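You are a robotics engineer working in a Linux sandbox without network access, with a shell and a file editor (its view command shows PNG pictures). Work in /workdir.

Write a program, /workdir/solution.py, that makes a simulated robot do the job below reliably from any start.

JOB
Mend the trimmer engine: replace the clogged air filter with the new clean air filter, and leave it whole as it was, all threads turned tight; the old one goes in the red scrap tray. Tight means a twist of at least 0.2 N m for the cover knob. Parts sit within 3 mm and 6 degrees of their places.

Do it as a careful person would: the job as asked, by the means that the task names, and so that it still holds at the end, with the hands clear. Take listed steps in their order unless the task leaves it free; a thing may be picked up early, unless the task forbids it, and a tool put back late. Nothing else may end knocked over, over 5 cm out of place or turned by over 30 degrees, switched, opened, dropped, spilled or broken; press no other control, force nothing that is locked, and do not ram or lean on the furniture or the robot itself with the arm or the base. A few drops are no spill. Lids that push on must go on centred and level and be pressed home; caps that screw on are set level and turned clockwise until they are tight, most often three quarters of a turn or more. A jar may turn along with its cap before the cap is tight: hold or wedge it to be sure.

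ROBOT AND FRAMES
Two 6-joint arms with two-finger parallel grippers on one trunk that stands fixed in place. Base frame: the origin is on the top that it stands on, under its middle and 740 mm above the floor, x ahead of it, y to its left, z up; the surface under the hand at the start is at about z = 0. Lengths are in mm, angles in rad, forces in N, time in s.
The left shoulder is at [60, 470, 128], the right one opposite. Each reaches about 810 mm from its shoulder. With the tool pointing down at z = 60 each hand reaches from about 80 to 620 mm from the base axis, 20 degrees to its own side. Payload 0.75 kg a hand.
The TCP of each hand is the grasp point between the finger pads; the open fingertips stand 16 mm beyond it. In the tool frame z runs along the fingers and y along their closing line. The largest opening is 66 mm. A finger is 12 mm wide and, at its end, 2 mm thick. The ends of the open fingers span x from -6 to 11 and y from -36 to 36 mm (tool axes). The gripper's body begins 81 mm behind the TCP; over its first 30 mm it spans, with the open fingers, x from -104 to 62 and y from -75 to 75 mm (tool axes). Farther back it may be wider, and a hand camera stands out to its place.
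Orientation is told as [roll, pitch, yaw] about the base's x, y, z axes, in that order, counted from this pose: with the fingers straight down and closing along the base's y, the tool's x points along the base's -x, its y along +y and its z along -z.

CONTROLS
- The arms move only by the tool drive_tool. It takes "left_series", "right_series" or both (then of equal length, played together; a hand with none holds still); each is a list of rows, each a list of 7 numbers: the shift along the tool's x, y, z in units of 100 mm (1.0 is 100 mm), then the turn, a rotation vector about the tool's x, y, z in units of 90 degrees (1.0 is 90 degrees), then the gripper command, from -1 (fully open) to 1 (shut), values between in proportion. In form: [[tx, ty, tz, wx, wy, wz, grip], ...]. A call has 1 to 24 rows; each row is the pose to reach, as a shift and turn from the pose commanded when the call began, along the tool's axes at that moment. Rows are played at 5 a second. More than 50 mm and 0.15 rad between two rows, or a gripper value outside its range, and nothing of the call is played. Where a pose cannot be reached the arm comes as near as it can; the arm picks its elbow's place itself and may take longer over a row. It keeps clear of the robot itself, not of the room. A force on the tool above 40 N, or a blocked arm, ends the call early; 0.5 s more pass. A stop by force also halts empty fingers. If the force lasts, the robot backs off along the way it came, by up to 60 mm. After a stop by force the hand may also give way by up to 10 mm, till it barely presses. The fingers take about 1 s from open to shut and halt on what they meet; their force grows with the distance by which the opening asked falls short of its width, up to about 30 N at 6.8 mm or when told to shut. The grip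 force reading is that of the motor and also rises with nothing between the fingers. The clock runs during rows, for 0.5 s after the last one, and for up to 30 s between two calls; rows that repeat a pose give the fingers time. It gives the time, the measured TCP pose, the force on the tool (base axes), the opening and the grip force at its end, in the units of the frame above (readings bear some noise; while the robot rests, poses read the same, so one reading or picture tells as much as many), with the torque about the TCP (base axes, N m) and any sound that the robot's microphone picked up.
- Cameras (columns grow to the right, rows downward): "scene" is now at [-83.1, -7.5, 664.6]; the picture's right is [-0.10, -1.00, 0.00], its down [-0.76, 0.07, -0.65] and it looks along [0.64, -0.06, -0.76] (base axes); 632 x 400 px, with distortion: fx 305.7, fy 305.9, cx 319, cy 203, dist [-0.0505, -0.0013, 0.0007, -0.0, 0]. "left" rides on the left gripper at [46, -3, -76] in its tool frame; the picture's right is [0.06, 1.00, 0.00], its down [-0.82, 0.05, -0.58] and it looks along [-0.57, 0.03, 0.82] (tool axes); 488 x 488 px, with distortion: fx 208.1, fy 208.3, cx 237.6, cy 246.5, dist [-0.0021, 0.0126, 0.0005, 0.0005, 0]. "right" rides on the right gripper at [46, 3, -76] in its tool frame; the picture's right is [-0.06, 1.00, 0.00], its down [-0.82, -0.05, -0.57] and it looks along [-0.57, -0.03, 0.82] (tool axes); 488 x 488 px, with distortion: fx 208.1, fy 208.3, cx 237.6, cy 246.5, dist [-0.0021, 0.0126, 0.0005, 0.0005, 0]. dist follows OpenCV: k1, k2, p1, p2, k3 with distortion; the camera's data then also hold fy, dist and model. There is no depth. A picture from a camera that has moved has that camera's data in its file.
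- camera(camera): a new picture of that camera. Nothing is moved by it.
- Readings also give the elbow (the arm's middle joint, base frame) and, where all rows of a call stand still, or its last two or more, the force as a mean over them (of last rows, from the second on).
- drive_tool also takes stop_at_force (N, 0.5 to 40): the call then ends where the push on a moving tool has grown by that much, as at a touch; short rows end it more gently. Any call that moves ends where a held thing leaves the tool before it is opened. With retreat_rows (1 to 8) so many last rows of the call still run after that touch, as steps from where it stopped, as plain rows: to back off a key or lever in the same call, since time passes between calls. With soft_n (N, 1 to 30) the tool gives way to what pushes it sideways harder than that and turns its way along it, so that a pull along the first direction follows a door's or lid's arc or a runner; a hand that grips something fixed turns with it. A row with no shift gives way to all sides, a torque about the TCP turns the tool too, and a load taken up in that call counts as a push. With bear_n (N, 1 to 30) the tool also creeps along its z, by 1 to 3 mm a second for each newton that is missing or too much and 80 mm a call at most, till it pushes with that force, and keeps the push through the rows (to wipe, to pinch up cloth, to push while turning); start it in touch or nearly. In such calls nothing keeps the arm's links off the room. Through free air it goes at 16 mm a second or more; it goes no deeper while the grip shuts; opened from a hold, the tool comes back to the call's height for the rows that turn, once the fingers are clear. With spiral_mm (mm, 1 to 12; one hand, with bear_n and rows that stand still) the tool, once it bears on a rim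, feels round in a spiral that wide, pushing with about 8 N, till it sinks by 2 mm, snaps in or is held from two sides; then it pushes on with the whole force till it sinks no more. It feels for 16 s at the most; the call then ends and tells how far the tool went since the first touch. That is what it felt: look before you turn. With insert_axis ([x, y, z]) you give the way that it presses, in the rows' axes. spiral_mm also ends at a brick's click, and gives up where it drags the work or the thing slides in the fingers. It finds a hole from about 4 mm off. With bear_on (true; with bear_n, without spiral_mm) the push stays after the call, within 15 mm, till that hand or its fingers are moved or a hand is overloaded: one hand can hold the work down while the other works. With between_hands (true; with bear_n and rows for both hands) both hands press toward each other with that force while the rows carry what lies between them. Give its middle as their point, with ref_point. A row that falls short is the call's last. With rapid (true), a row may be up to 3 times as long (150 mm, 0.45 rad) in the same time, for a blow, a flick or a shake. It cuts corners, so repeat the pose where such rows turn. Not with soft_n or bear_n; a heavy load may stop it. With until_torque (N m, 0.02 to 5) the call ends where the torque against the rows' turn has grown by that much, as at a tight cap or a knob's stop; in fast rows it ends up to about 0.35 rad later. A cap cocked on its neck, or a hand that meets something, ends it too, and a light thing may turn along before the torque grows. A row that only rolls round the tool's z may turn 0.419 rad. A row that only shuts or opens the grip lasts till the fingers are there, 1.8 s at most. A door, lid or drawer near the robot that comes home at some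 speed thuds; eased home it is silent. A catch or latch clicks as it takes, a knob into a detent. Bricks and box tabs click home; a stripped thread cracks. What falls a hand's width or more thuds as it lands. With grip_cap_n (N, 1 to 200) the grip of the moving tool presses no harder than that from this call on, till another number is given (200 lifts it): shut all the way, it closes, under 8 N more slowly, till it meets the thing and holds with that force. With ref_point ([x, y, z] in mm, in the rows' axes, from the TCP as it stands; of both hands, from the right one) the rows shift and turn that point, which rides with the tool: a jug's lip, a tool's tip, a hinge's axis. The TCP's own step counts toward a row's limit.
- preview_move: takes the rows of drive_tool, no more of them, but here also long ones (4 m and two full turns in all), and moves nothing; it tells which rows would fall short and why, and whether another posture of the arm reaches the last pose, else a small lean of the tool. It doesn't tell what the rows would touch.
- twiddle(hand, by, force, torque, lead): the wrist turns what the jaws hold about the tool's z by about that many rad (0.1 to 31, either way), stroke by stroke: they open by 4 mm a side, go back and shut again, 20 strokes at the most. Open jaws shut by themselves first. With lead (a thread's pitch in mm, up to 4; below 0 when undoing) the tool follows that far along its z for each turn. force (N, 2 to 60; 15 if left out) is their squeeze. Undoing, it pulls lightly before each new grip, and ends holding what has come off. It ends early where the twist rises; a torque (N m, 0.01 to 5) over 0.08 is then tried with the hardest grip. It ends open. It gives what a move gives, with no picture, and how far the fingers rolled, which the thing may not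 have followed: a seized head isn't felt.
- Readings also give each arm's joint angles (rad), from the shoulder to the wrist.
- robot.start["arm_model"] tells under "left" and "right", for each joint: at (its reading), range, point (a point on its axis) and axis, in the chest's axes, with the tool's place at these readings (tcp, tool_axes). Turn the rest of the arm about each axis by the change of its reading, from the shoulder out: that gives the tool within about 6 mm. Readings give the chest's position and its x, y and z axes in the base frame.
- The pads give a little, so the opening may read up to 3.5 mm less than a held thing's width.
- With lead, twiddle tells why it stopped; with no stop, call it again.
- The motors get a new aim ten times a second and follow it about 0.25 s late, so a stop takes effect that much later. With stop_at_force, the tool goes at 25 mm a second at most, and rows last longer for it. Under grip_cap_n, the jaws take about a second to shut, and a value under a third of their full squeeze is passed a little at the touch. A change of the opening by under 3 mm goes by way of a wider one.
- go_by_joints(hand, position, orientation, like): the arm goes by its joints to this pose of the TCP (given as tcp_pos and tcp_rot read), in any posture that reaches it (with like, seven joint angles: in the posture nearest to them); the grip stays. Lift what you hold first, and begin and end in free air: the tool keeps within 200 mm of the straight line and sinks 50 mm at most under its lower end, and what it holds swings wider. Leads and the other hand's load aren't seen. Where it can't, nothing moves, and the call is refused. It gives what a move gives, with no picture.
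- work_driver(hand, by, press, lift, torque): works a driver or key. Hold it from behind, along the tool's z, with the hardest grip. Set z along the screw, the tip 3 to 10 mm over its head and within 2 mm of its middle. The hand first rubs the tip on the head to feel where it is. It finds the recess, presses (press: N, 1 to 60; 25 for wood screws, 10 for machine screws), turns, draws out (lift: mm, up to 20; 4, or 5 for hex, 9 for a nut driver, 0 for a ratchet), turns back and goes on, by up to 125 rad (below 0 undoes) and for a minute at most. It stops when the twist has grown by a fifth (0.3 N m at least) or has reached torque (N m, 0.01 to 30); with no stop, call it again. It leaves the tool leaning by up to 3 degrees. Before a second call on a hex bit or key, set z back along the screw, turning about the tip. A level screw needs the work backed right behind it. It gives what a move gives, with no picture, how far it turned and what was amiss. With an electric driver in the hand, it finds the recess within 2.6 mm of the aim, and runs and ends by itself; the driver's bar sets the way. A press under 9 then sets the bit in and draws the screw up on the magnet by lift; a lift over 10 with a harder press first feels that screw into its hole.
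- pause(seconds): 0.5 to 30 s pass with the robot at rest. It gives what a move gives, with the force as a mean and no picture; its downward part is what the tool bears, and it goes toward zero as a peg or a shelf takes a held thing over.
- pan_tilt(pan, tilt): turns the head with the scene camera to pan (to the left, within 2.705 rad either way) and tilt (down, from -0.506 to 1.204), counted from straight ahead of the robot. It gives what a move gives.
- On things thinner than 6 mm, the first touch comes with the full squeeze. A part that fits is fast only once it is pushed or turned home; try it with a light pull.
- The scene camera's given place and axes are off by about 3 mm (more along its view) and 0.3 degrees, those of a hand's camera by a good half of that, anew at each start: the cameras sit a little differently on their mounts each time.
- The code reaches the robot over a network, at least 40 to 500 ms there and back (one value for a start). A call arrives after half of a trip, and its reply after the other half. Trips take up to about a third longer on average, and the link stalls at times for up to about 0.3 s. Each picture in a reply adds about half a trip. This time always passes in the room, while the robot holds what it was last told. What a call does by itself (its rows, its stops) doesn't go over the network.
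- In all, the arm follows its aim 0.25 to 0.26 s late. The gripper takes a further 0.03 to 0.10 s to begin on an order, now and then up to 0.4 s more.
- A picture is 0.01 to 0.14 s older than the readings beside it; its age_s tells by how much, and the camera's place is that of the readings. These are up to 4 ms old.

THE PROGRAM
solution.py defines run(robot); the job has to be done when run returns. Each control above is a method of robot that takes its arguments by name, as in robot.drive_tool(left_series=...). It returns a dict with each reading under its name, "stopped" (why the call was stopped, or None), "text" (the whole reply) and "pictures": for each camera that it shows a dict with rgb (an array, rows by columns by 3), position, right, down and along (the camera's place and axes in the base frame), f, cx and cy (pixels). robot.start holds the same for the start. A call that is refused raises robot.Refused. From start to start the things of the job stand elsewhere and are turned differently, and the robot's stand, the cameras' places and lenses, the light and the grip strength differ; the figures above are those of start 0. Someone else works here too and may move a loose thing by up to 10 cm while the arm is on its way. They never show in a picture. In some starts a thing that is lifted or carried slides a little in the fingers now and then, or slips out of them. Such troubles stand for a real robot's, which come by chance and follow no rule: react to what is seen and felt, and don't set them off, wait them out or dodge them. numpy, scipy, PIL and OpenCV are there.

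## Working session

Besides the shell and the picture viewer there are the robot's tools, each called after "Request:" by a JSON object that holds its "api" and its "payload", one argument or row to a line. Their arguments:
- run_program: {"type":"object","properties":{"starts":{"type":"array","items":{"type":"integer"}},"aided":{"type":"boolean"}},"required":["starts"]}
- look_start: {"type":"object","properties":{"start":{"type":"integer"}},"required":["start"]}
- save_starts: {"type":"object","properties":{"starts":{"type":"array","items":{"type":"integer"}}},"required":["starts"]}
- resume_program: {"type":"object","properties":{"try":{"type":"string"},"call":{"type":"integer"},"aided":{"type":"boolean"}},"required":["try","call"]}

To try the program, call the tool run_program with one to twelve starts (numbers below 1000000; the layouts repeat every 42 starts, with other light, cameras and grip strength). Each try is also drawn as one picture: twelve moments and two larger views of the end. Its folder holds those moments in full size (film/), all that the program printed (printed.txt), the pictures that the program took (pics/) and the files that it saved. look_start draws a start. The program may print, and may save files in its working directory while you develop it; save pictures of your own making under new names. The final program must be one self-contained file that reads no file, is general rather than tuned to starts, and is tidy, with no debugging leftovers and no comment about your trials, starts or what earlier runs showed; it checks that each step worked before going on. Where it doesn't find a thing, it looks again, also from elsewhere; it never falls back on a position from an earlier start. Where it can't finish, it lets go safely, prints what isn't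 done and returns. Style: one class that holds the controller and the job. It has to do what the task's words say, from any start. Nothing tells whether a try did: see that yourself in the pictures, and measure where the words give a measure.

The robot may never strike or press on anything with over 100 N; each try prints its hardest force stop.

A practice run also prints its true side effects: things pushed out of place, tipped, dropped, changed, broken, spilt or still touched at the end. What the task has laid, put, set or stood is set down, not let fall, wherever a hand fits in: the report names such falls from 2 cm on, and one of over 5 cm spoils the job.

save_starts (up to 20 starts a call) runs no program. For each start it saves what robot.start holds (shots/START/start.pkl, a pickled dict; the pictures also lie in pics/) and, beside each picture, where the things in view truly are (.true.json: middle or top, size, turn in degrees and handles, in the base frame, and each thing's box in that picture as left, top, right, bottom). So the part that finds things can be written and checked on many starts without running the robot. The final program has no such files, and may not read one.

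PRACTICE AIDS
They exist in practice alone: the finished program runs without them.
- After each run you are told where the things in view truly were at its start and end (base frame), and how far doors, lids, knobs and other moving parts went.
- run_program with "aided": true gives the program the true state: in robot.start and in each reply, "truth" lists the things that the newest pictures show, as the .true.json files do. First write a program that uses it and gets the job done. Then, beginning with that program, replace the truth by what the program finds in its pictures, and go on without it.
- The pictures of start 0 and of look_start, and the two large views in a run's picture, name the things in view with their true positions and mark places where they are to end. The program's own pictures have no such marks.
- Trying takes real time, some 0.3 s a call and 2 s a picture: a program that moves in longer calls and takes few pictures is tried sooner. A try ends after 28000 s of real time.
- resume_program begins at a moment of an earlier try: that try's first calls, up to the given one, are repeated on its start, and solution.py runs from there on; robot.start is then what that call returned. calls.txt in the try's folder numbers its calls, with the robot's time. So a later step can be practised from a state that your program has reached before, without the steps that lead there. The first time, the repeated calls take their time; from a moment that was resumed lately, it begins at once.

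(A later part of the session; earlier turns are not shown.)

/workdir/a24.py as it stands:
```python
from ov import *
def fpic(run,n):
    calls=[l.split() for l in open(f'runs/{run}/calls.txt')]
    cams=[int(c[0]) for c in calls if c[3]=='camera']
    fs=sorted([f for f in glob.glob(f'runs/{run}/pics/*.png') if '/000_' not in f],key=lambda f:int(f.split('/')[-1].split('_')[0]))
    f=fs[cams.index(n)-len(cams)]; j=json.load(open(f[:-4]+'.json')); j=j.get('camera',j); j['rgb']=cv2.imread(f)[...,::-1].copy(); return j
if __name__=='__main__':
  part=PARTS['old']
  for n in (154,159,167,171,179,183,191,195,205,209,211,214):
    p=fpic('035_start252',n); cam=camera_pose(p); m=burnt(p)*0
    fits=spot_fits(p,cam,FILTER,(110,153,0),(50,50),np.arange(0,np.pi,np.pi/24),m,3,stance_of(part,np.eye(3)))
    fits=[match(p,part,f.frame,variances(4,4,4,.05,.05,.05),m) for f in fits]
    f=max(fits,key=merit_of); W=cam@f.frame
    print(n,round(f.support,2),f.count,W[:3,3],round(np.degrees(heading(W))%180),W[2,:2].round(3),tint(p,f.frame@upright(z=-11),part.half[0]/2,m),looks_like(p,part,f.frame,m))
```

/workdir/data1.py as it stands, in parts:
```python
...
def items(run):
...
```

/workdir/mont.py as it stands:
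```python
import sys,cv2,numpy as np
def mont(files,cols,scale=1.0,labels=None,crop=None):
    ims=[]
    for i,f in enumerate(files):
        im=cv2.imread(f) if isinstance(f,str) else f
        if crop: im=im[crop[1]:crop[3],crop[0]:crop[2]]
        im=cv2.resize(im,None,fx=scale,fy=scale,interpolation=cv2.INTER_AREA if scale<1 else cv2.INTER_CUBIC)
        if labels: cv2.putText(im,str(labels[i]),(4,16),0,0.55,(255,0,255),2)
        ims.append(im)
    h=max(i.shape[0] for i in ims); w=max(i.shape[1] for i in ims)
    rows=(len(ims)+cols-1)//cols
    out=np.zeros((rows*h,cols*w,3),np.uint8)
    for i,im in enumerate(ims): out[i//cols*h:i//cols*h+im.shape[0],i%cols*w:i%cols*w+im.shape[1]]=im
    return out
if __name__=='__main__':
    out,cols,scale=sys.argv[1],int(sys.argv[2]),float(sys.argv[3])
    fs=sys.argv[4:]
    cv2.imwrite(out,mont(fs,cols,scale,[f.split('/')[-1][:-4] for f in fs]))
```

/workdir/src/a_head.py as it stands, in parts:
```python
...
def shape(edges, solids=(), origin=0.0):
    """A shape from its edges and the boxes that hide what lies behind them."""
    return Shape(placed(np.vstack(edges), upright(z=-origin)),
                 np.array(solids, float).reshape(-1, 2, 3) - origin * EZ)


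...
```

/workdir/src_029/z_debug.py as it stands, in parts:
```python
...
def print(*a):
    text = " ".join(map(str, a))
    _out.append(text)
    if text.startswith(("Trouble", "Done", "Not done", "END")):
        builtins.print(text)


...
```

Request:
{"api": "run_program", "payload": {
  "starts": [272,273,274,275,276,277,278,279,280,281,282,283]
}}

```text
start 272: the program ran to its end; ended at 501 s after 305 calls; force stops 0; side effects: none; picture: runs/038_start272/film.png
truly, at the start (base frame, mm): trimmer engine middle [213.0, 52.0, 99.0], turned -105.0 degrees; clean air filter middle [293.0, 329.0, 15.0], turned 40.0 degrees; filter cover middle [229.0, 103.0, 157.0], turned -105.0 degrees; cover knob middle [229.0, 103.0, 186.0], turned -105.0 degrees; scrap tray top [271.0, -208.0, 4.0], turned -103.0 degrees; blue spares tray middle [312.0, 339.0, 6.0], turned -77.0 degrees; engine leaflet middle [537.0, -272.0, 133.0], turned -95.0 degrees; red scrap tray middle [271.0, -208.0, 6.0], turned -103.0 degrees
truly, at the end (base frame, mm): trimmer engine middle [215.0, 55.0, 99.0], turned -104.0 degrees; filter cover middle [229.0, 106.0, 157.0], turned -104.0 degrees; cover knob middle [230.0, 106.0, 186.0], turned 84.0 degrees; clogged air filter middle [276.0, -213.0, 15.0], turned 122.0 degrees; scrap tray top [271.0, -208.0, 4.0], turned -103.0 degrees; blue spares tray middle [312.0, 339.0, 6.0], turned -77.0 degrees; red scrap tray middle [271.0, -208.0, 6.0], turned -103.0 degrees; engine leaflet middle [537.0, -272.0, 133.0], turned -95.0 degrees
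Trouble when trying to fit the clean filter: the clean filter isn't where it was
Done: the clean filter is in and the knob is tight.

start 273: the program ran to its end; ended at 562 s after 276 calls; force stops 0; side effects: none; picture: runs/038_start273/film.png
truly, at the start (base frame, mm): trimmer engine middle [237.0, 38.0, 99.0], turned -101.0 degrees; clean air filter middle [387.0, 335.0, 15.0], turned 56.0 degrees; filter cover middle [250.0, 89.0, 157.0], turned -101.0 degrees; cover knob middle [250.0, 89.0, 186.0], turned -101.0 degrees; scrap tray top [315.0, -233.0, 4.0], turned -76.0 degrees; blue spares tray middle [408.0, 332.0, 6.0], turned -81.0 degrees; engine leaflet middle [560.0, -283.0, 133.0], turned -95.0 degrees; red scrap tray middle [315.0, -233.0, 6.0], turned -76.0 degrees
truly, at the end (base frame, mm): trimmer engine middle [237.0, 42.0, 99.0], turned -99.0 degrees; filter cover middle [246.0, 95.0, 157.0], turned -99.0 degrees; cover knob middle [247.0, 94.0, 186.0], turned 122.0 degrees; clogged air filter middle [310.0, -238.0, 15.0], turned 104.0 degrees; scrap tray top [315.0, -233.0, 4.0], turned -76.0 degrees; blue spares tray middle [408.0, 332.0, 6.0], turned -81.0 degrees; red scrap tray middle [315.0, -233.0, 6.0], turned -76.0 degrees; engine leaflet middle [560.0, -283.0, 133.0], turned -95.0 degrees; blue t-shirt middle [396.0, 696.0, 2.0], its own corners (two of the hem, then the upper outer ends) [[229.0, 465.0, 2.0], [562.0, 465.0, 2.0], [648.0, 811.0, 3.0], [144.0, 811.0, 3.0]], the middle of its top edge [396.0, 899.0, 2.0], 100% lying open
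Done: the clean filter is in and the knob is tight.

start 274: the program ran to its end; ended at 625 s after 308 calls; force stops 0; side effects: none; picture: runs/038_start274/film.png
truly, at the start (base frame, mm): trimmer engine middle [258.0, 32.0, 99.0], turned -82.0 degrees; clean air filter middle [247.0, 302.0, 15.0], turned -90.0 degrees; filter cover middle [253.0, 85.0, 157.0], turned -82.0 degrees; cover knob middle [253.0, 85.0, 186.0], turned -82.0 degrees; scrap tray top [221.0, -227.0, 4.0], turned -101.0 degrees; blue spares tray middle [287.0, 292.0, 6.0], turned -56.0 degrees; engine leaflet middle [506.0, -288.0, 133.0], turned -93.0 degrees; red scrap tray middle [221.0, -227.0, 6.0], turned -101.0 degrees
truly, at the end (base frame, mm): trimmer engine middle [260.0, 35.0, 99.0], turned -80.0 degrees; filter cover middle [254.0, 88.0, 157.0], turned -80.0 degrees; cover knob middle [253.0, 87.0, 186.0], turned 153.0 degrees; clogged air filter middle [219.0, -230.0, 15.0], turned 168.0 degrees; scrap tray top [221.0, -227.0, 4.0], turned -101.0 degrees; blue spares tray middle [287.0, 292.0, 6.0], turned -56.0 degrees; engine leaflet middle [506.0, -288.0, 133.0], turned -93.0 degrees; red scrap tray middle [221.0, -227.0, 6.0], turned -101.0 degrees; blue t-shirt middle [346.0, 746.0, 2.0], its own corners (two of the hem, then the upper outer ends) [[179.0, 515.0, 2.0], [512.0, 515.0, 2.0], [598.0, 861.0, 3.0], [94.0, 861.0, 3.0]], the middle of its top edge [346.0, 949.0, 2.0], 100% lying open
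Trouble when trying to fit the cover: the cover isn't where it was
Done: the clean filter is in and the knob is tight.

start 275: the program ran to its end; ended at 448 s after 267 calls; force stops 0; side effects: none; picture: runs/038_start275/film.png
truly, at the start (base frame, mm): trimmer engine middle [208.0, 9.0, 99.0], turned -84.0 degrees; clean air filter middle [397.0, 310.0, 15.0], turned -149.0 degrees; filter cover middle [204.0, 62.0, 157.0], turned -84.0 degrees; cover knob middle [204.0, 62.0, 186.0], turned -84.0 degrees; scrap tray top [318.0, -243.0, 4.0], turned -76.0 degrees; blue spares tray middle [373.0, 323.0, 6.0], turned -126.0 degrees; engine leaflet middle [555.0, -314.0, 133.0], turned -94.0 degrees; red scrap tray middle [318.0, -243.0, 6.0], turned -76.0 degrees
truly, at the end (base frame, mm): trimmer engine middle [209.0, 12.0, 99.0], turned -82.0 degrees; filter cover middle [204.0, 65.0, 157.0], turned -82.0 degrees; cover knob middle [204.0, 65.0, 186.0], turned 139.0 degrees; clogged air filter middle [318.0, -250.0, 15.0], turned -77.0 degrees; scrap tray top [318.0, -243.0, 4.0], turned -76.0 degrees; blue spares tray middle [373.0, 323.0, 6.0], turned -126.0 degrees; red scrap tray middle [318.0, -243.0, 6.0], turned -76.0 degrees; engine leaflet middle [555.0, -314.0, 133.0], turned -94.0 degrees; blue t-shirt middle [396.0, 696.0, 2.0], its own corners (two of the hem, then the upper outer ends) [[229.0, 465.0, 2.0], [562.0, 465.0, 2.0], [648.0, 811.0, 3.0], [144.0, 811.0, 3.0]], the middle of its top edge [396.0, 899.0, 2.0], 100% lying open
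Done: the clean filter is in and the knob is tight.

start 276: the program ran to its end; ended at 570 s after 274 calls; force stops 0; side effects: none; picture: runs/038_start276/film.png
truly, at the start (base frame, mm): trimmer engine middle [183.0, 78.0, 99.0], turned -94.0 degrees; clean air filter middle [280.0, 304.0, 15.0], turned -163.0 degrees; filter cover middle [189.0, 130.0, 157.0], turned -94.0 degrees; cover knob middle [189.0, 130.0, 186.0], turned -94.0 degrees; scrap tray top [228.0, -178.0, 4.0], turned -102.0 degrees; blue spares tray middle [247.0, 316.0, 6.0], turned -85.0 degrees; engine leaflet middle [506.0, -283.0, 133.0], turned -85.0 degrees; red scrap tray middle [228.0, -178.0, 6.0], turned -102.0 degrees
truly, at the end (base frame, mm): trimmer engine middle [184.0, 80.0, 99.0], turned -93.0 degrees; filter cover middle [189.0, 133.0, 157.0], turned -93.0 degrees; cover knob middle [188.0, 133.0, 186.0], turned 142.0 degrees; clogged air filter middle [231.0, -188.0, 15.0], turned 77.0 degrees; scrap tray top [228.0, -178.0, 4.0], turned -102.0 degrees; blue spares tray middle [247.0, 316.0, 6.0], turned -85.0 degrees; engine leaflet middle [506.0, -283.0, 133.0], turned -85.0 degrees; red scrap tray middle [228.0, -178.0, 6.0], turned -102.0 degrees; blue t-shirt middle [346.0, 746.0, 2.0], its own corners (two of the hem, then the upper outer ends) [[179.0, 515.0, 2.0], [512.0, 515.0, 2.0], [598.0, 861.0, 3.0], [94.0, 861.0, 3.0]], the middle of its top edge [346.0, 949.0, 2.0], 100% lying open
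Done: the clean filter is in and the knob is tight.

start 277: the program ran to its end; ended at 496 s after 258 calls; force stops 0; side effects: none; picture: runs/038_start277/film.png
truly, at the start (base frame, mm): trimmer engine middle [158.0, -6.0, 99.0], turned -90.0 degrees; clean air filter middle [302.0, 153.0, 11.0], turned -111.0 degrees; filter cover middle [159.0, 47.0, 157.0], turned -90.0 degrees; cover knob middle [159.0, 47.0, 186.0], turned -90.0 degrees; scrap tray top [214.0, -233.0, 4.0], turned -98.0 degrees; red scrap tray middle [214.0, -233.0, 6.0], turned -98.0 degrees; engine leaflet middle [490.0, -242.0, 133.0], turned -83.0 degrees; blue spares tray middle [280.0, 319.0, 6.0], turned -73.0 degrees
truly, at the end (base frame, mm): trimmer engine middle [158.0, -6.0, 99.0], turned -90.0 degrees; filter cover middle [159.0, 47.0, 157.0], turned -90.0 degrees; cover knob middle [159.0, 47.0, 186.0], turned 136.0 degrees; clogged air filter middle [212.0, -233.0, 15.0], turned 37.0 degrees; scrap tray top [214.0, -233.0, 4.0], turned -98.0 degrees; blue spares tray middle [280.0, 319.0, 6.0], turned -73.0 degrees; red scrap tray middle [214.0, -233.0, 6.0], turned -98.0 degrees; engine leaflet middle [490.0, -242.0, 133.0], turned -83.0 degrees; blue t-shirt middle [346.0, 696.0, 2.0], its own corners (two of the hem, then the upper outer ends) [[179.0, 465.0, 2.0], [512.0, 465.0, 2.0], [598.0, 811.0, 3.0], [94.0, 811.0, 3.0]], the middle of its top edge [346.0, 899.0, 2.0], 100% lying open
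Done: the clean filter is in and the knob is tight.

start 278: the program ran to its end; ended at 464 s after 284 calls; force stops 0; side effects: none; picture: runs/038_start278/film.png
truly, at the start (base frame, mm): trimmer engine middle [247.0, -39.0, 99.0], turned -102.0 degrees; clean air filter middle [280.0, 211.0, 15.0], turned -58.0 degrees; filter cover middle [260.0, 13.0, 157.0], turned -102.0 degrees; cover knob middle [260.0, 13.0, 186.0], turned -102.0 degrees; scrap tray top [199.0, -314.0, 4.0], turned -61.0 degrees; engine leaflet middle [489.0, -276.0, 133.0], turned -84.0 degrees; blue spares tray middle [279.0, 251.0, 6.0], turned -56.0 degrees; red scrap tray middle [199.0, -314.0, 6.0], turned -61.0 degrees
truly, at the end (base frame, mm): trimmer engine middle [248.0, -38.0, 99.0], turned -102.0 degrees; filter cover middle [260.0, 13.0, 157.0], turned -101.0 degrees; cover knob middle [260.0, 13.0, 186.0], turned 1.0 degrees; clogged air filter middle [197.0, -320.0, 15.0], turned 74.0 degrees; scrap tray top [199.0, -314.0, 4.0], turned -61.0 degrees; red scrap tray middle [199.0, -314.0, 6.0], turned -61.0 degrees; engine leaflet middle [489.0, -276.0, 133.0], turned -84.0 degrees; blue spares tray middle [279.0, 251.0, 6.0], turned -56.0 degrees; blue t-shirt middle [346.0, 646.0, 2.0], its own corners (two of the hem, then the upper outer ends) [[179.0, 415.0, 2.0], [512.0, 415.0, 2.0], [598.0, 761.0, 3.0], [94.0, 761.0, 3.0]], the middle of its top edge [346.0, 849.0, 2.0], 100% lying open
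Done: the clean filter is in and the knob is tight.

start 279: the program ran to its end; ended at 491 s after 287 calls; force stops 0; side effects: none; picture: runs/038_start279/film.png
truly, at the start (base frame, mm): trimmer engine middle [181.0, 54.0, 99.0], turned -72.0 degrees; clean air filter middle [256.0, 319.0, 15.0], turned -24.0 degrees; filter cover middle [167.0, 105.0, 157.0], turned -72.0 degrees; cover knob middle [167.0, 105.0, 186.0], turned -72.0 degrees; scrap tray top [200.0, -244.0, 4.0], turned -113.0 degrees; blue spares tray middle [275.0, 349.0, 6.0], turned -78.0 degrees; engine leaflet middle [484.0, -249.0, 133.0], turned -93.0 degrees; red scrap tray middle [200.0, -244.0, 6.0], turned -113.0 degrees
truly, at the end (base frame, mm): trimmer engine middle [181.0, 54.0, 99.0], turned -72.0 degrees; filter cover middle [167.0, 106.0, 157.0], turned -72.0 degrees; cover knob middle [167.0, 105.0, 186.0], turned 160.0 degrees; clogged air filter middle [202.0, -248.0, 15.0], turned 67.0 degrees; scrap tray top [201.0, -244.0, 4.0], turned -113.0 degrees; blue spares tray middle [275.0, 349.0, 6.0], turned -78.0 degrees; red scrap tray middle [201.0, -244.0, 6.0], turned -113.0 degrees; engine leaflet middle [484.0, -249.0, 133.0], turned -93.0 degrees; blue t-shirt middle [346.0, 746.0, 2.0], its own corners (two of the hem, then the upper outer ends) [[179.0, 515.0, 2.0], [512.0, 515.0, 2.0], [598.0, 861.0, 3.0], [94.0, 861.0, 3.0]], the middle of its top edge [346.0, 949.0, 2.0], 100% lying open
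Done: the clean filter is in and the knob is tight.

start 280: the program ran to its end; ended at 500 s after 282 calls; force stops 0; side effects: none; picture: runs/038_start280/film.png
truly, at the start (base frame, mm): trimmer engine middle [236.0, 81.0, 99.0], turned -85.0 degrees; clean air filter middle [347.0, 336.0, 15.0], turned -71.0 degrees; filter cover middle [233.0, 134.0, 157.0], turned -85.0 degrees; cover knob middle [233.0, 134.0, 186.0], turned -85.0 degrees; scrap tray top [206.0, -181.0, 4.0], turned -86.0 degrees; blue spares tray middle [347.0, 336.0, 6.0], turned -71.0 degrees; engine leaflet middle [529.0, -224.0, 133.0], turned -91.0 degrees; red scrap tray middle [206.0, -181.0, 6.0], turned -86.0 degrees
truly, at the end (base frame, mm): trimmer engine middle [236.0, 81.0, 99.0], turned -84.0 degrees; filter cover middle [233.0, 135.0, 157.0], turned -84.0 degrees; cover knob middle [233.0, 134.0, 186.0], turned 150.0 degrees; clogged air filter middle [204.0, -171.0, 15.0], turned -133.0 degrees; scrap tray top [206.0, -181.0, 4.0], turned -86.0 degrees; blue spares tray middle [347.0, 336.0, 6.0], turned -71.0 degrees; red scrap tray middle [206.0, -181.0, 6.0], turned -86.0 degrees; engine leaflet middle [529.0, -224.0, 133.0], turned -91.0 degrees; blue t-shirt middle [346.0, 746.0, 2.0], its own corners (two of the hem, then the upper outer ends) [[179.0, 515.0, 2.0], [512.0, 515.0, 2.0], [598.0, 861.0, 3.0], [94.0, 861.0, 3.0]], the middle of its top edge [346.0, 949.0, 2.0], 100% lying open
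Done: the clean filter is in and the knob is tight.

start 281: the program ran to its end; ended at 610 s after 309 calls; force stops 0; side effects: none; picture: runs/038_start281/film.png
truly, at the start (base frame, mm): trimmer engine middle [199.0, 57.0, 99.0], turned -102.0 degrees; clean air filter middle [349.0, 286.0, 15.0], turned -126.0 degrees; filter cover middle [212.0, 108.0, 157.0], turned -102.0 degrees; cover knob middle [212.0, 108.0, 186.0], turned -102.0 degrees; scrap tray top [272.0, -299.0, 4.0], turned -83.0 degrees; blue spares tray middle [326.0, 312.0, 6.0], turned -82.0 degrees; engine leaflet middle [518.0, -328.0, 133.0], turned -94.0 degrees; red scrap tray middle [272.0, -299.0, 6.0], turned -83.0 degrees
truly, at the end (base frame, mm): trimmer engine middle [198.0, 58.0, 99.0], turned -102.0 degrees; filter cover middle [211.0, 110.0, 157.0], turned -102.0 degrees; cover knob middle [211.0, 109.0, 186.0], turned 125.0 degrees; clogged air filter middle [267.0, -309.0, 15.0], turned -83.0 degrees; scrap tray top [272.0, -298.0, 4.0], turned -83.0 degrees; blue spares tray middle [326.0, 312.0, 6.0], turned -82.0 degrees; red scrap tray middle [272.0, -298.0, 6.0], turned -83.0 degrees; engine leaflet middle [518.0, -328.0, 133.0], turned -94.0 degrees; blue t-shirt middle [346.0, 696.0, 2.0], its own corners (two of the hem, then the upper outer ends) [[179.0, 465.0, 2.0], [512.0, 465.0, 2.0], [598.0, 811.0, 3.0], [94.0, 811.0, 3.0]], the middle of its top edge [346.0, 899.0, 2.0], 100% lying open
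Trouble when trying to fit the clean filter: the clean filter isn't where it was
Done: the clean filter is in and the knob is tight.

start 282: the program ran to its end; ended at 518 s after 314 calls; force stops 0; side effects: none; picture: runs/038_start282/film.png
truly, at the start (base frame, mm): trimmer engine middle [211.0, 48.0, 99.0], turned -133.0 degrees; clean air filter middle [251.0, 363.0, 15.0], turned 100.0 degrees; filter cover middle [248.0, 86.0, 157.0], turned -133.0 degrees; cover knob middle [248.0, 86.0, 186.0], turned -133.0 degrees; scrap tray top [274.0, -265.0, 4.0], turned -97.0 degrees; blue spares tray middle [270.0, 338.0, 6.0], turned -73.0 degrees; red scrap tray middle [274.0, -265.0, 6.0], turned -97.0 degrees; engine leaflet middle [566.0, -286.0, 133.0], turned -95.0 degrees
truly, at the end (base frame, mm): trimmer engine middle [210.0, 49.0, 99.0], turned -132.0 degrees; filter cover middle [247.0, 88.0, 157.0], turned -132.0 degrees; cover knob middle [247.0, 88.0, 186.0], turned 86.0 degrees; clogged air filter middle [274.0, -266.0, 15.0], turned 83.0 degrees; scrap tray top [274.0, -265.0, 4.0], turned -97.0 degrees; blue spares tray middle [270.0, 338.0, 6.0], turned -73.0 degrees; red scrap tray middle [274.0, -265.0, 6.0], turned -97.0 degrees; engine leaflet middle [566.0, -286.0, 133.0], turned -95.0 degrees; blue t-shirt middle [396.0, 696.0, 2.0], its own corners (two of the hem, then the upper outer ends) [[229.0, 465.0, 2.0], [562.0, 465.0, 2.0], [648.0, 811.0, 3.0], [144.0, 811.0, 3.0]], the middle of its top edge [396.0, 899.0, 2.0], 100% lying open
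Done: the clean filter is in and the knob is tight.

start 283: the program ran to its end; ended at 534 s after 318 calls; force stops 0; side effects: none; picture: runs/038_start283/film.png
truly, at the start (base frame, mm): trimmer engine middle [202.0, -35.0, 99.0], turned -56.0 degrees; clean air filter middle [393.0, -71.0, 11.0], turned 176.0 degrees; filter cover middle [174.0, 10.0, 157.0], turned -56.0 degrees; cover knob middle [174.0, 10.0, 186.0], turned -56.0 degrees; scrap tray top [266.0, -345.0, 4.0], turned -114.0 degrees; red scrap tray middle [266.0, -345.0, 6.0], turned -114.0 degrees; blue t-shirt middle [396.0, 646.0, 2.0], its own corners (two of the hem, then the upper outer ends) [[229.0, 415.0, 2.0], [562.0, 415.0, 2.0], [648.0, 761.0, 3.0], [143.0, 761.0, 3.0]], the middle of its top edge [396.0, 849.0, 2.0], 100% lying open; engine leaflet middle [541.0, -366.0, 133.0], turned -97.0 degrees; blue spares tray middle [285.0, 263.0, 6.0], turned -75.0 degrees
truly, at the end (base frame, mm): trimmer engine middle [202.0, -35.0, 99.0], turned -56.0 degrees; filter cover middle [174.0, 11.0, 157.0], turned -56.0 degrees; cover knob middle [174.0, 10.0, 186.0], turned 176.0 degrees; clogged air filter middle [261.0, -349.0, 15.0], turned -69.0 degrees; scrap tray top [266.0, -345.0, 4.0], turned -114.0 degrees; red scrap tray middle [266.0, -345.0, 6.0], turned -114.0 degrees; blue spares tray middle [285.0, 263.0, 6.0], turned -75.0 degrees; engine leaflet middle [541.0, -366.0, 133.0], turned -97.0 degrees; blue t-shirt middle [396.0, 646.0, 2.0], its own corners (two of the hem, then the upper outer ends) [[229.0, 415.0, 2.0], [562.0, 415.0, 2.0], [648.0, 761.0, 3.0], [143.0, 761.0, 3.0]], the middle of its top edge [396.0, 849.0, 2.0],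 100% lying open
Trouble when trying to fit the clean filter: the clean filter has left the fingers
Done: the clean filter is in and the knob is tight.
```

```bash
cd /workdir; cmp solution.py runs/038_start283/solution.py && echo "same file as run 038"; rm -f v/a.png; python - <<'EOF'
import glob,cv2
from mont import mont
ims,labs=[],[]
for s in range(272,284):
    f=sorted(glob.glob(f'runs/038_start{s}/film/*.png'))[-1]
    im=cv2.imread(f); ims.append(cv2.resize(im,(474,300),interpolation=cv2.INTER_AREA)); labs.append(str(s))
cv2.imwrite('v/a.png',mont(ims,3,1,labs))
EOF
grep -H "Trouble" runs/038_start*/printed.txt | cut -c1-150
```

```text
same file as run 038
runs/038_start272/printed.txt:Trouble when trying to fit the clean filter: the clean filter isn't where it was
runs/038_start274/printed.txt:Trouble when trying to fit the cover: the cover isn't where it was
runs/038_start281/printed.txt:Trouble when trying to fit the clean filter: the clean filter isn't where it was
runs/038_start283/printed.txt:Trouble when trying to fit the clean filter: the clean filter has left the fingers
```

View /workdir/runs/038_start283/film.png

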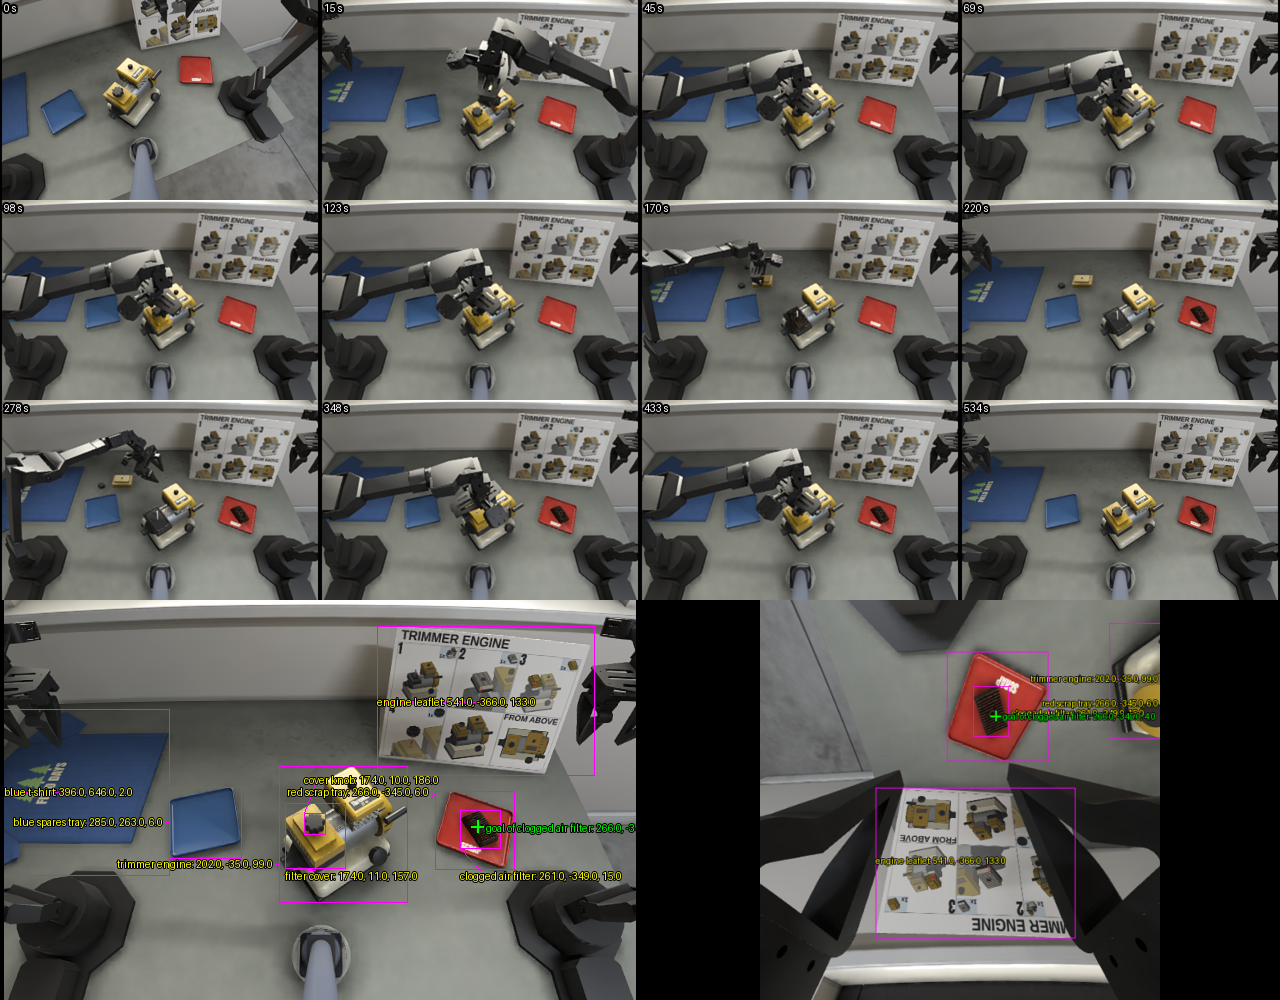

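View /workdir/v/a.png

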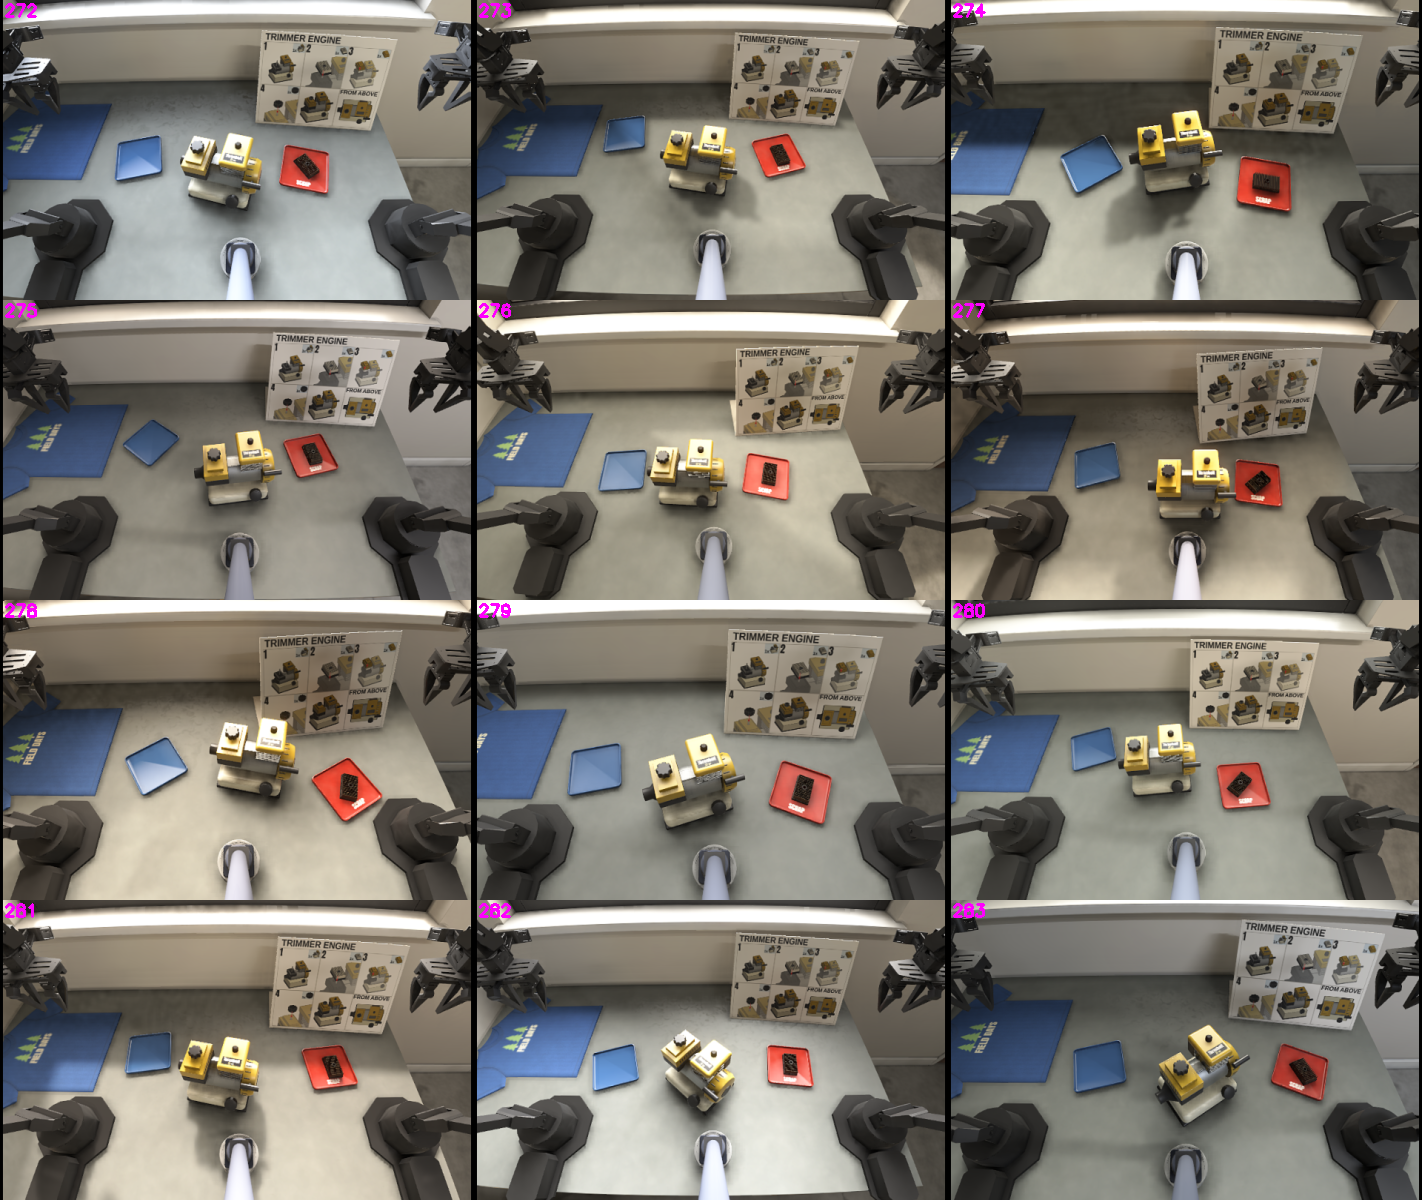

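```bash
cd /workdir; cat > a27.py <<'EOF'
from a24 import *
studs={272:(229,104,-105),273:(248,92,-100),274:(253,86,-81),275:(204,63,-83),276:(189,131,-94),277:(159,47,-90),278:(260,13,-102),279:(167,105,-72),280:(233,134,-85),281:(212,109,-102),282:(248,87,-133),283:(174,10,-56)}
ims,labs=[],[]
for s,(x,y,_) in studs.items():
    run=f'038_start{s}'; calls=[l.split() for l in open(f'runs/{run}/calls.txt')]
    cams=[(int(c[0]),float(c[1])) for c in calls if c[3]=='camera']
    groups=[];prev=False
    for n,t in cams:
        p=fpic(run,n)
        near=p['rgb'].shape[0]==488 and np.hypot(p['position'][0]-x,p['position'][1]-y)<95 and 200<p['position'][2]<360
        if near:
            if not prev: groups.append([])
            groups[-1].append((n,t,p))
        prev=near
    # visits to the stud, from the end: knob, cover, clean filter
    print(s,[(g[0][0],g[-1][0]) for g in groups])
    n,t,p=groups[-3][-1]
    ims.append(cv2.resize(p['rgb'][40:400,64:424,::-1],(340,340),interpolation=cv2.INTER_AREA)); labs.append(f'{s} {t:.0f}s')
cv2.imwrite('v/b.png',mont(ims,4,1,labs))
EOF
rm -f v/b.png; python a27.py
```

```text
272 [(10, 10), (15, 74), (84, 94), (104, 112), (170, 181), (193, 212), (223, 301)]
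273 [(10, 10), (15, 65), (75, 85), (94, 102), (147, 158), (171, 186), (199, 272)]
274 [(10, 10), (15, 66), (76, 88), (98, 106), (160, 173), (198, 209), (223, 304)]
275 [(10, 10), (15, 65), (75, 91), (102, 114), (135, 148), (158, 173), (190, 263)]
276 [(10, 10), (15, 68), (78, 86), (96, 102), (153, 164), (175, 186), (197, 207), (218, 270)]
277 [(10, 10), (15, 67), (77, 83), (95, 101), (126, 143), (155, 166), (178, 254)]
278 [(10, 10), (15, 73), (83, 93), (105, 115), (136, 173), (186, 197), (208, 280)]
279 [(10, 10), (15, 67), (77, 85), (96, 102), (147, 162), (177, 194), (209, 283)]
280 [(10, 10), (15, 67), (77, 83), (94, 106), (130, 145), (168, 181), (206, 276)]
281 [(10, 10), (15, 67), (77, 87), (97, 109), (171, 182), (200, 211), (233, 305)]
282 [(10, 10), (15, 62), (72, 82), (91, 97), (160, 175), (195, 214), (235, 310)]
283 [(10, 10), (18, 76), (87, 93), (105, 115), (174, 191), (207, 220), (246, 313)]
```

View /workdir/v/b.png

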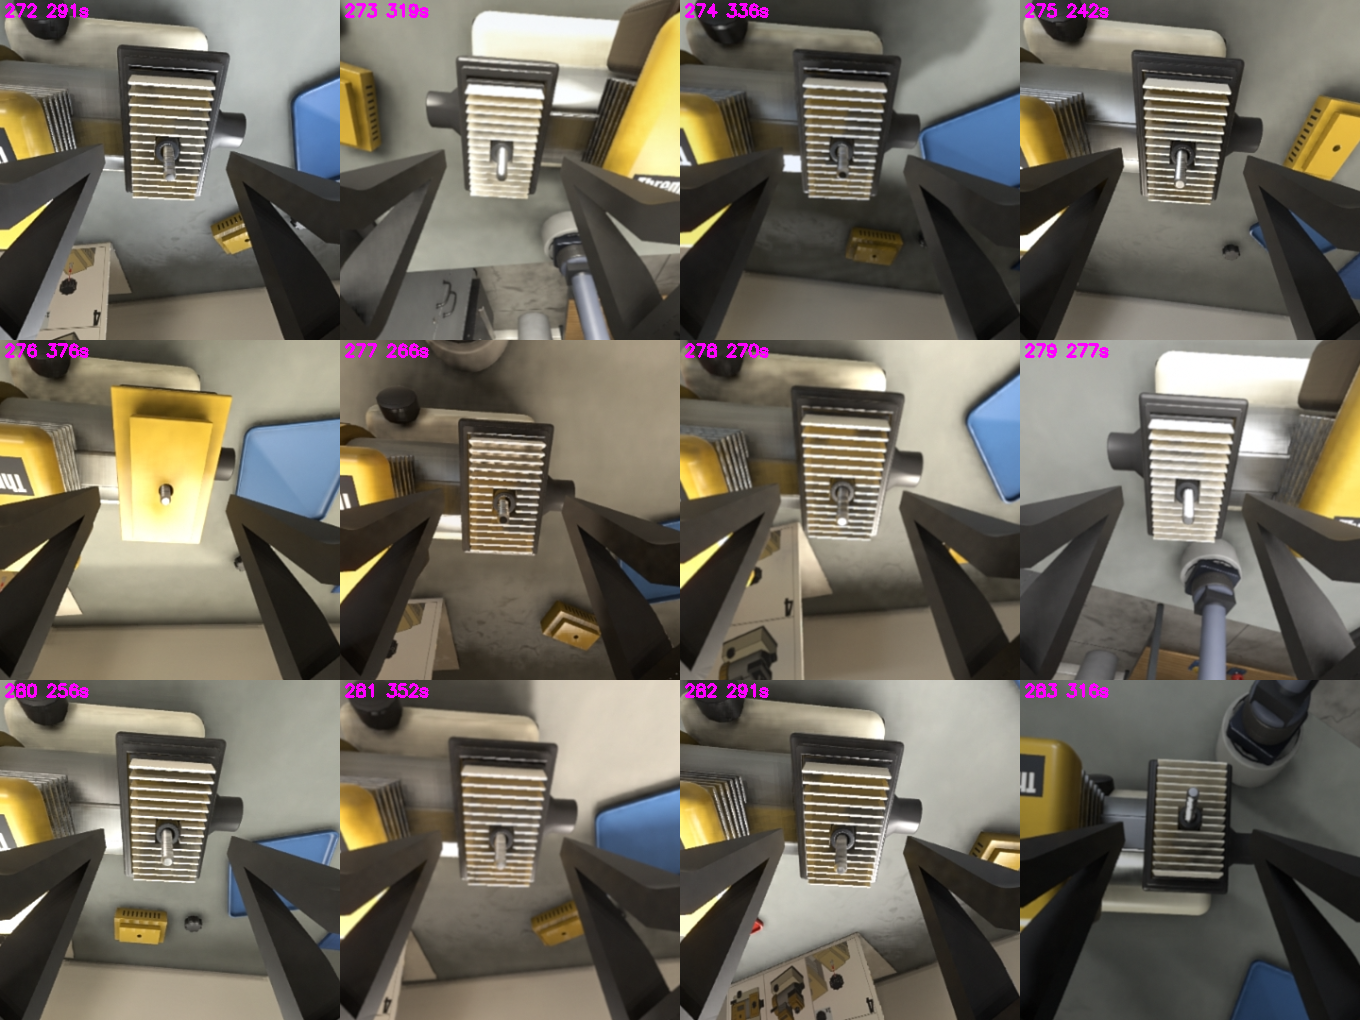

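```bash
cd /workdir; rm -f v/a.png; python - <<'EOF'
from a24 import *
ims=[cv2.resize(fpic('038_start276',n)['rgb'][40:400,64:424,::-1],(340,340),interpolation=cv2.INTER_AREA) for n in (164,186,207)]
cv2.imwrite('v/a.png',mont(ims,3,1,['164','186','207']))
EOF
grep -n "^TIGHT" solution.py
```

```text
919:TIGHT = 0.3
```

View /workdir/v/a.png

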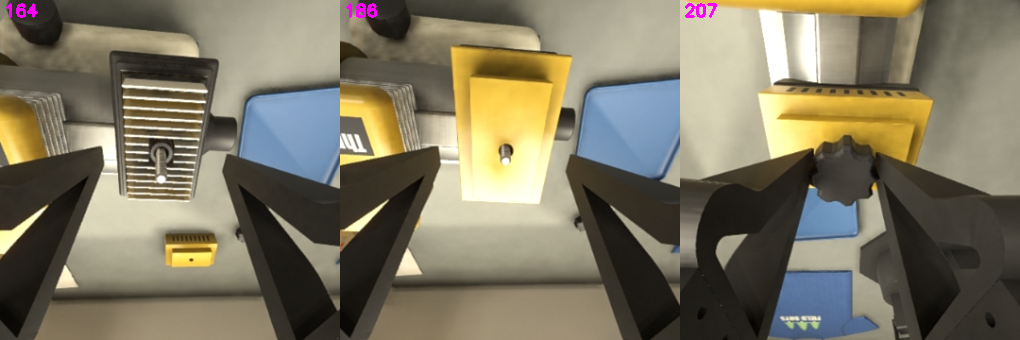

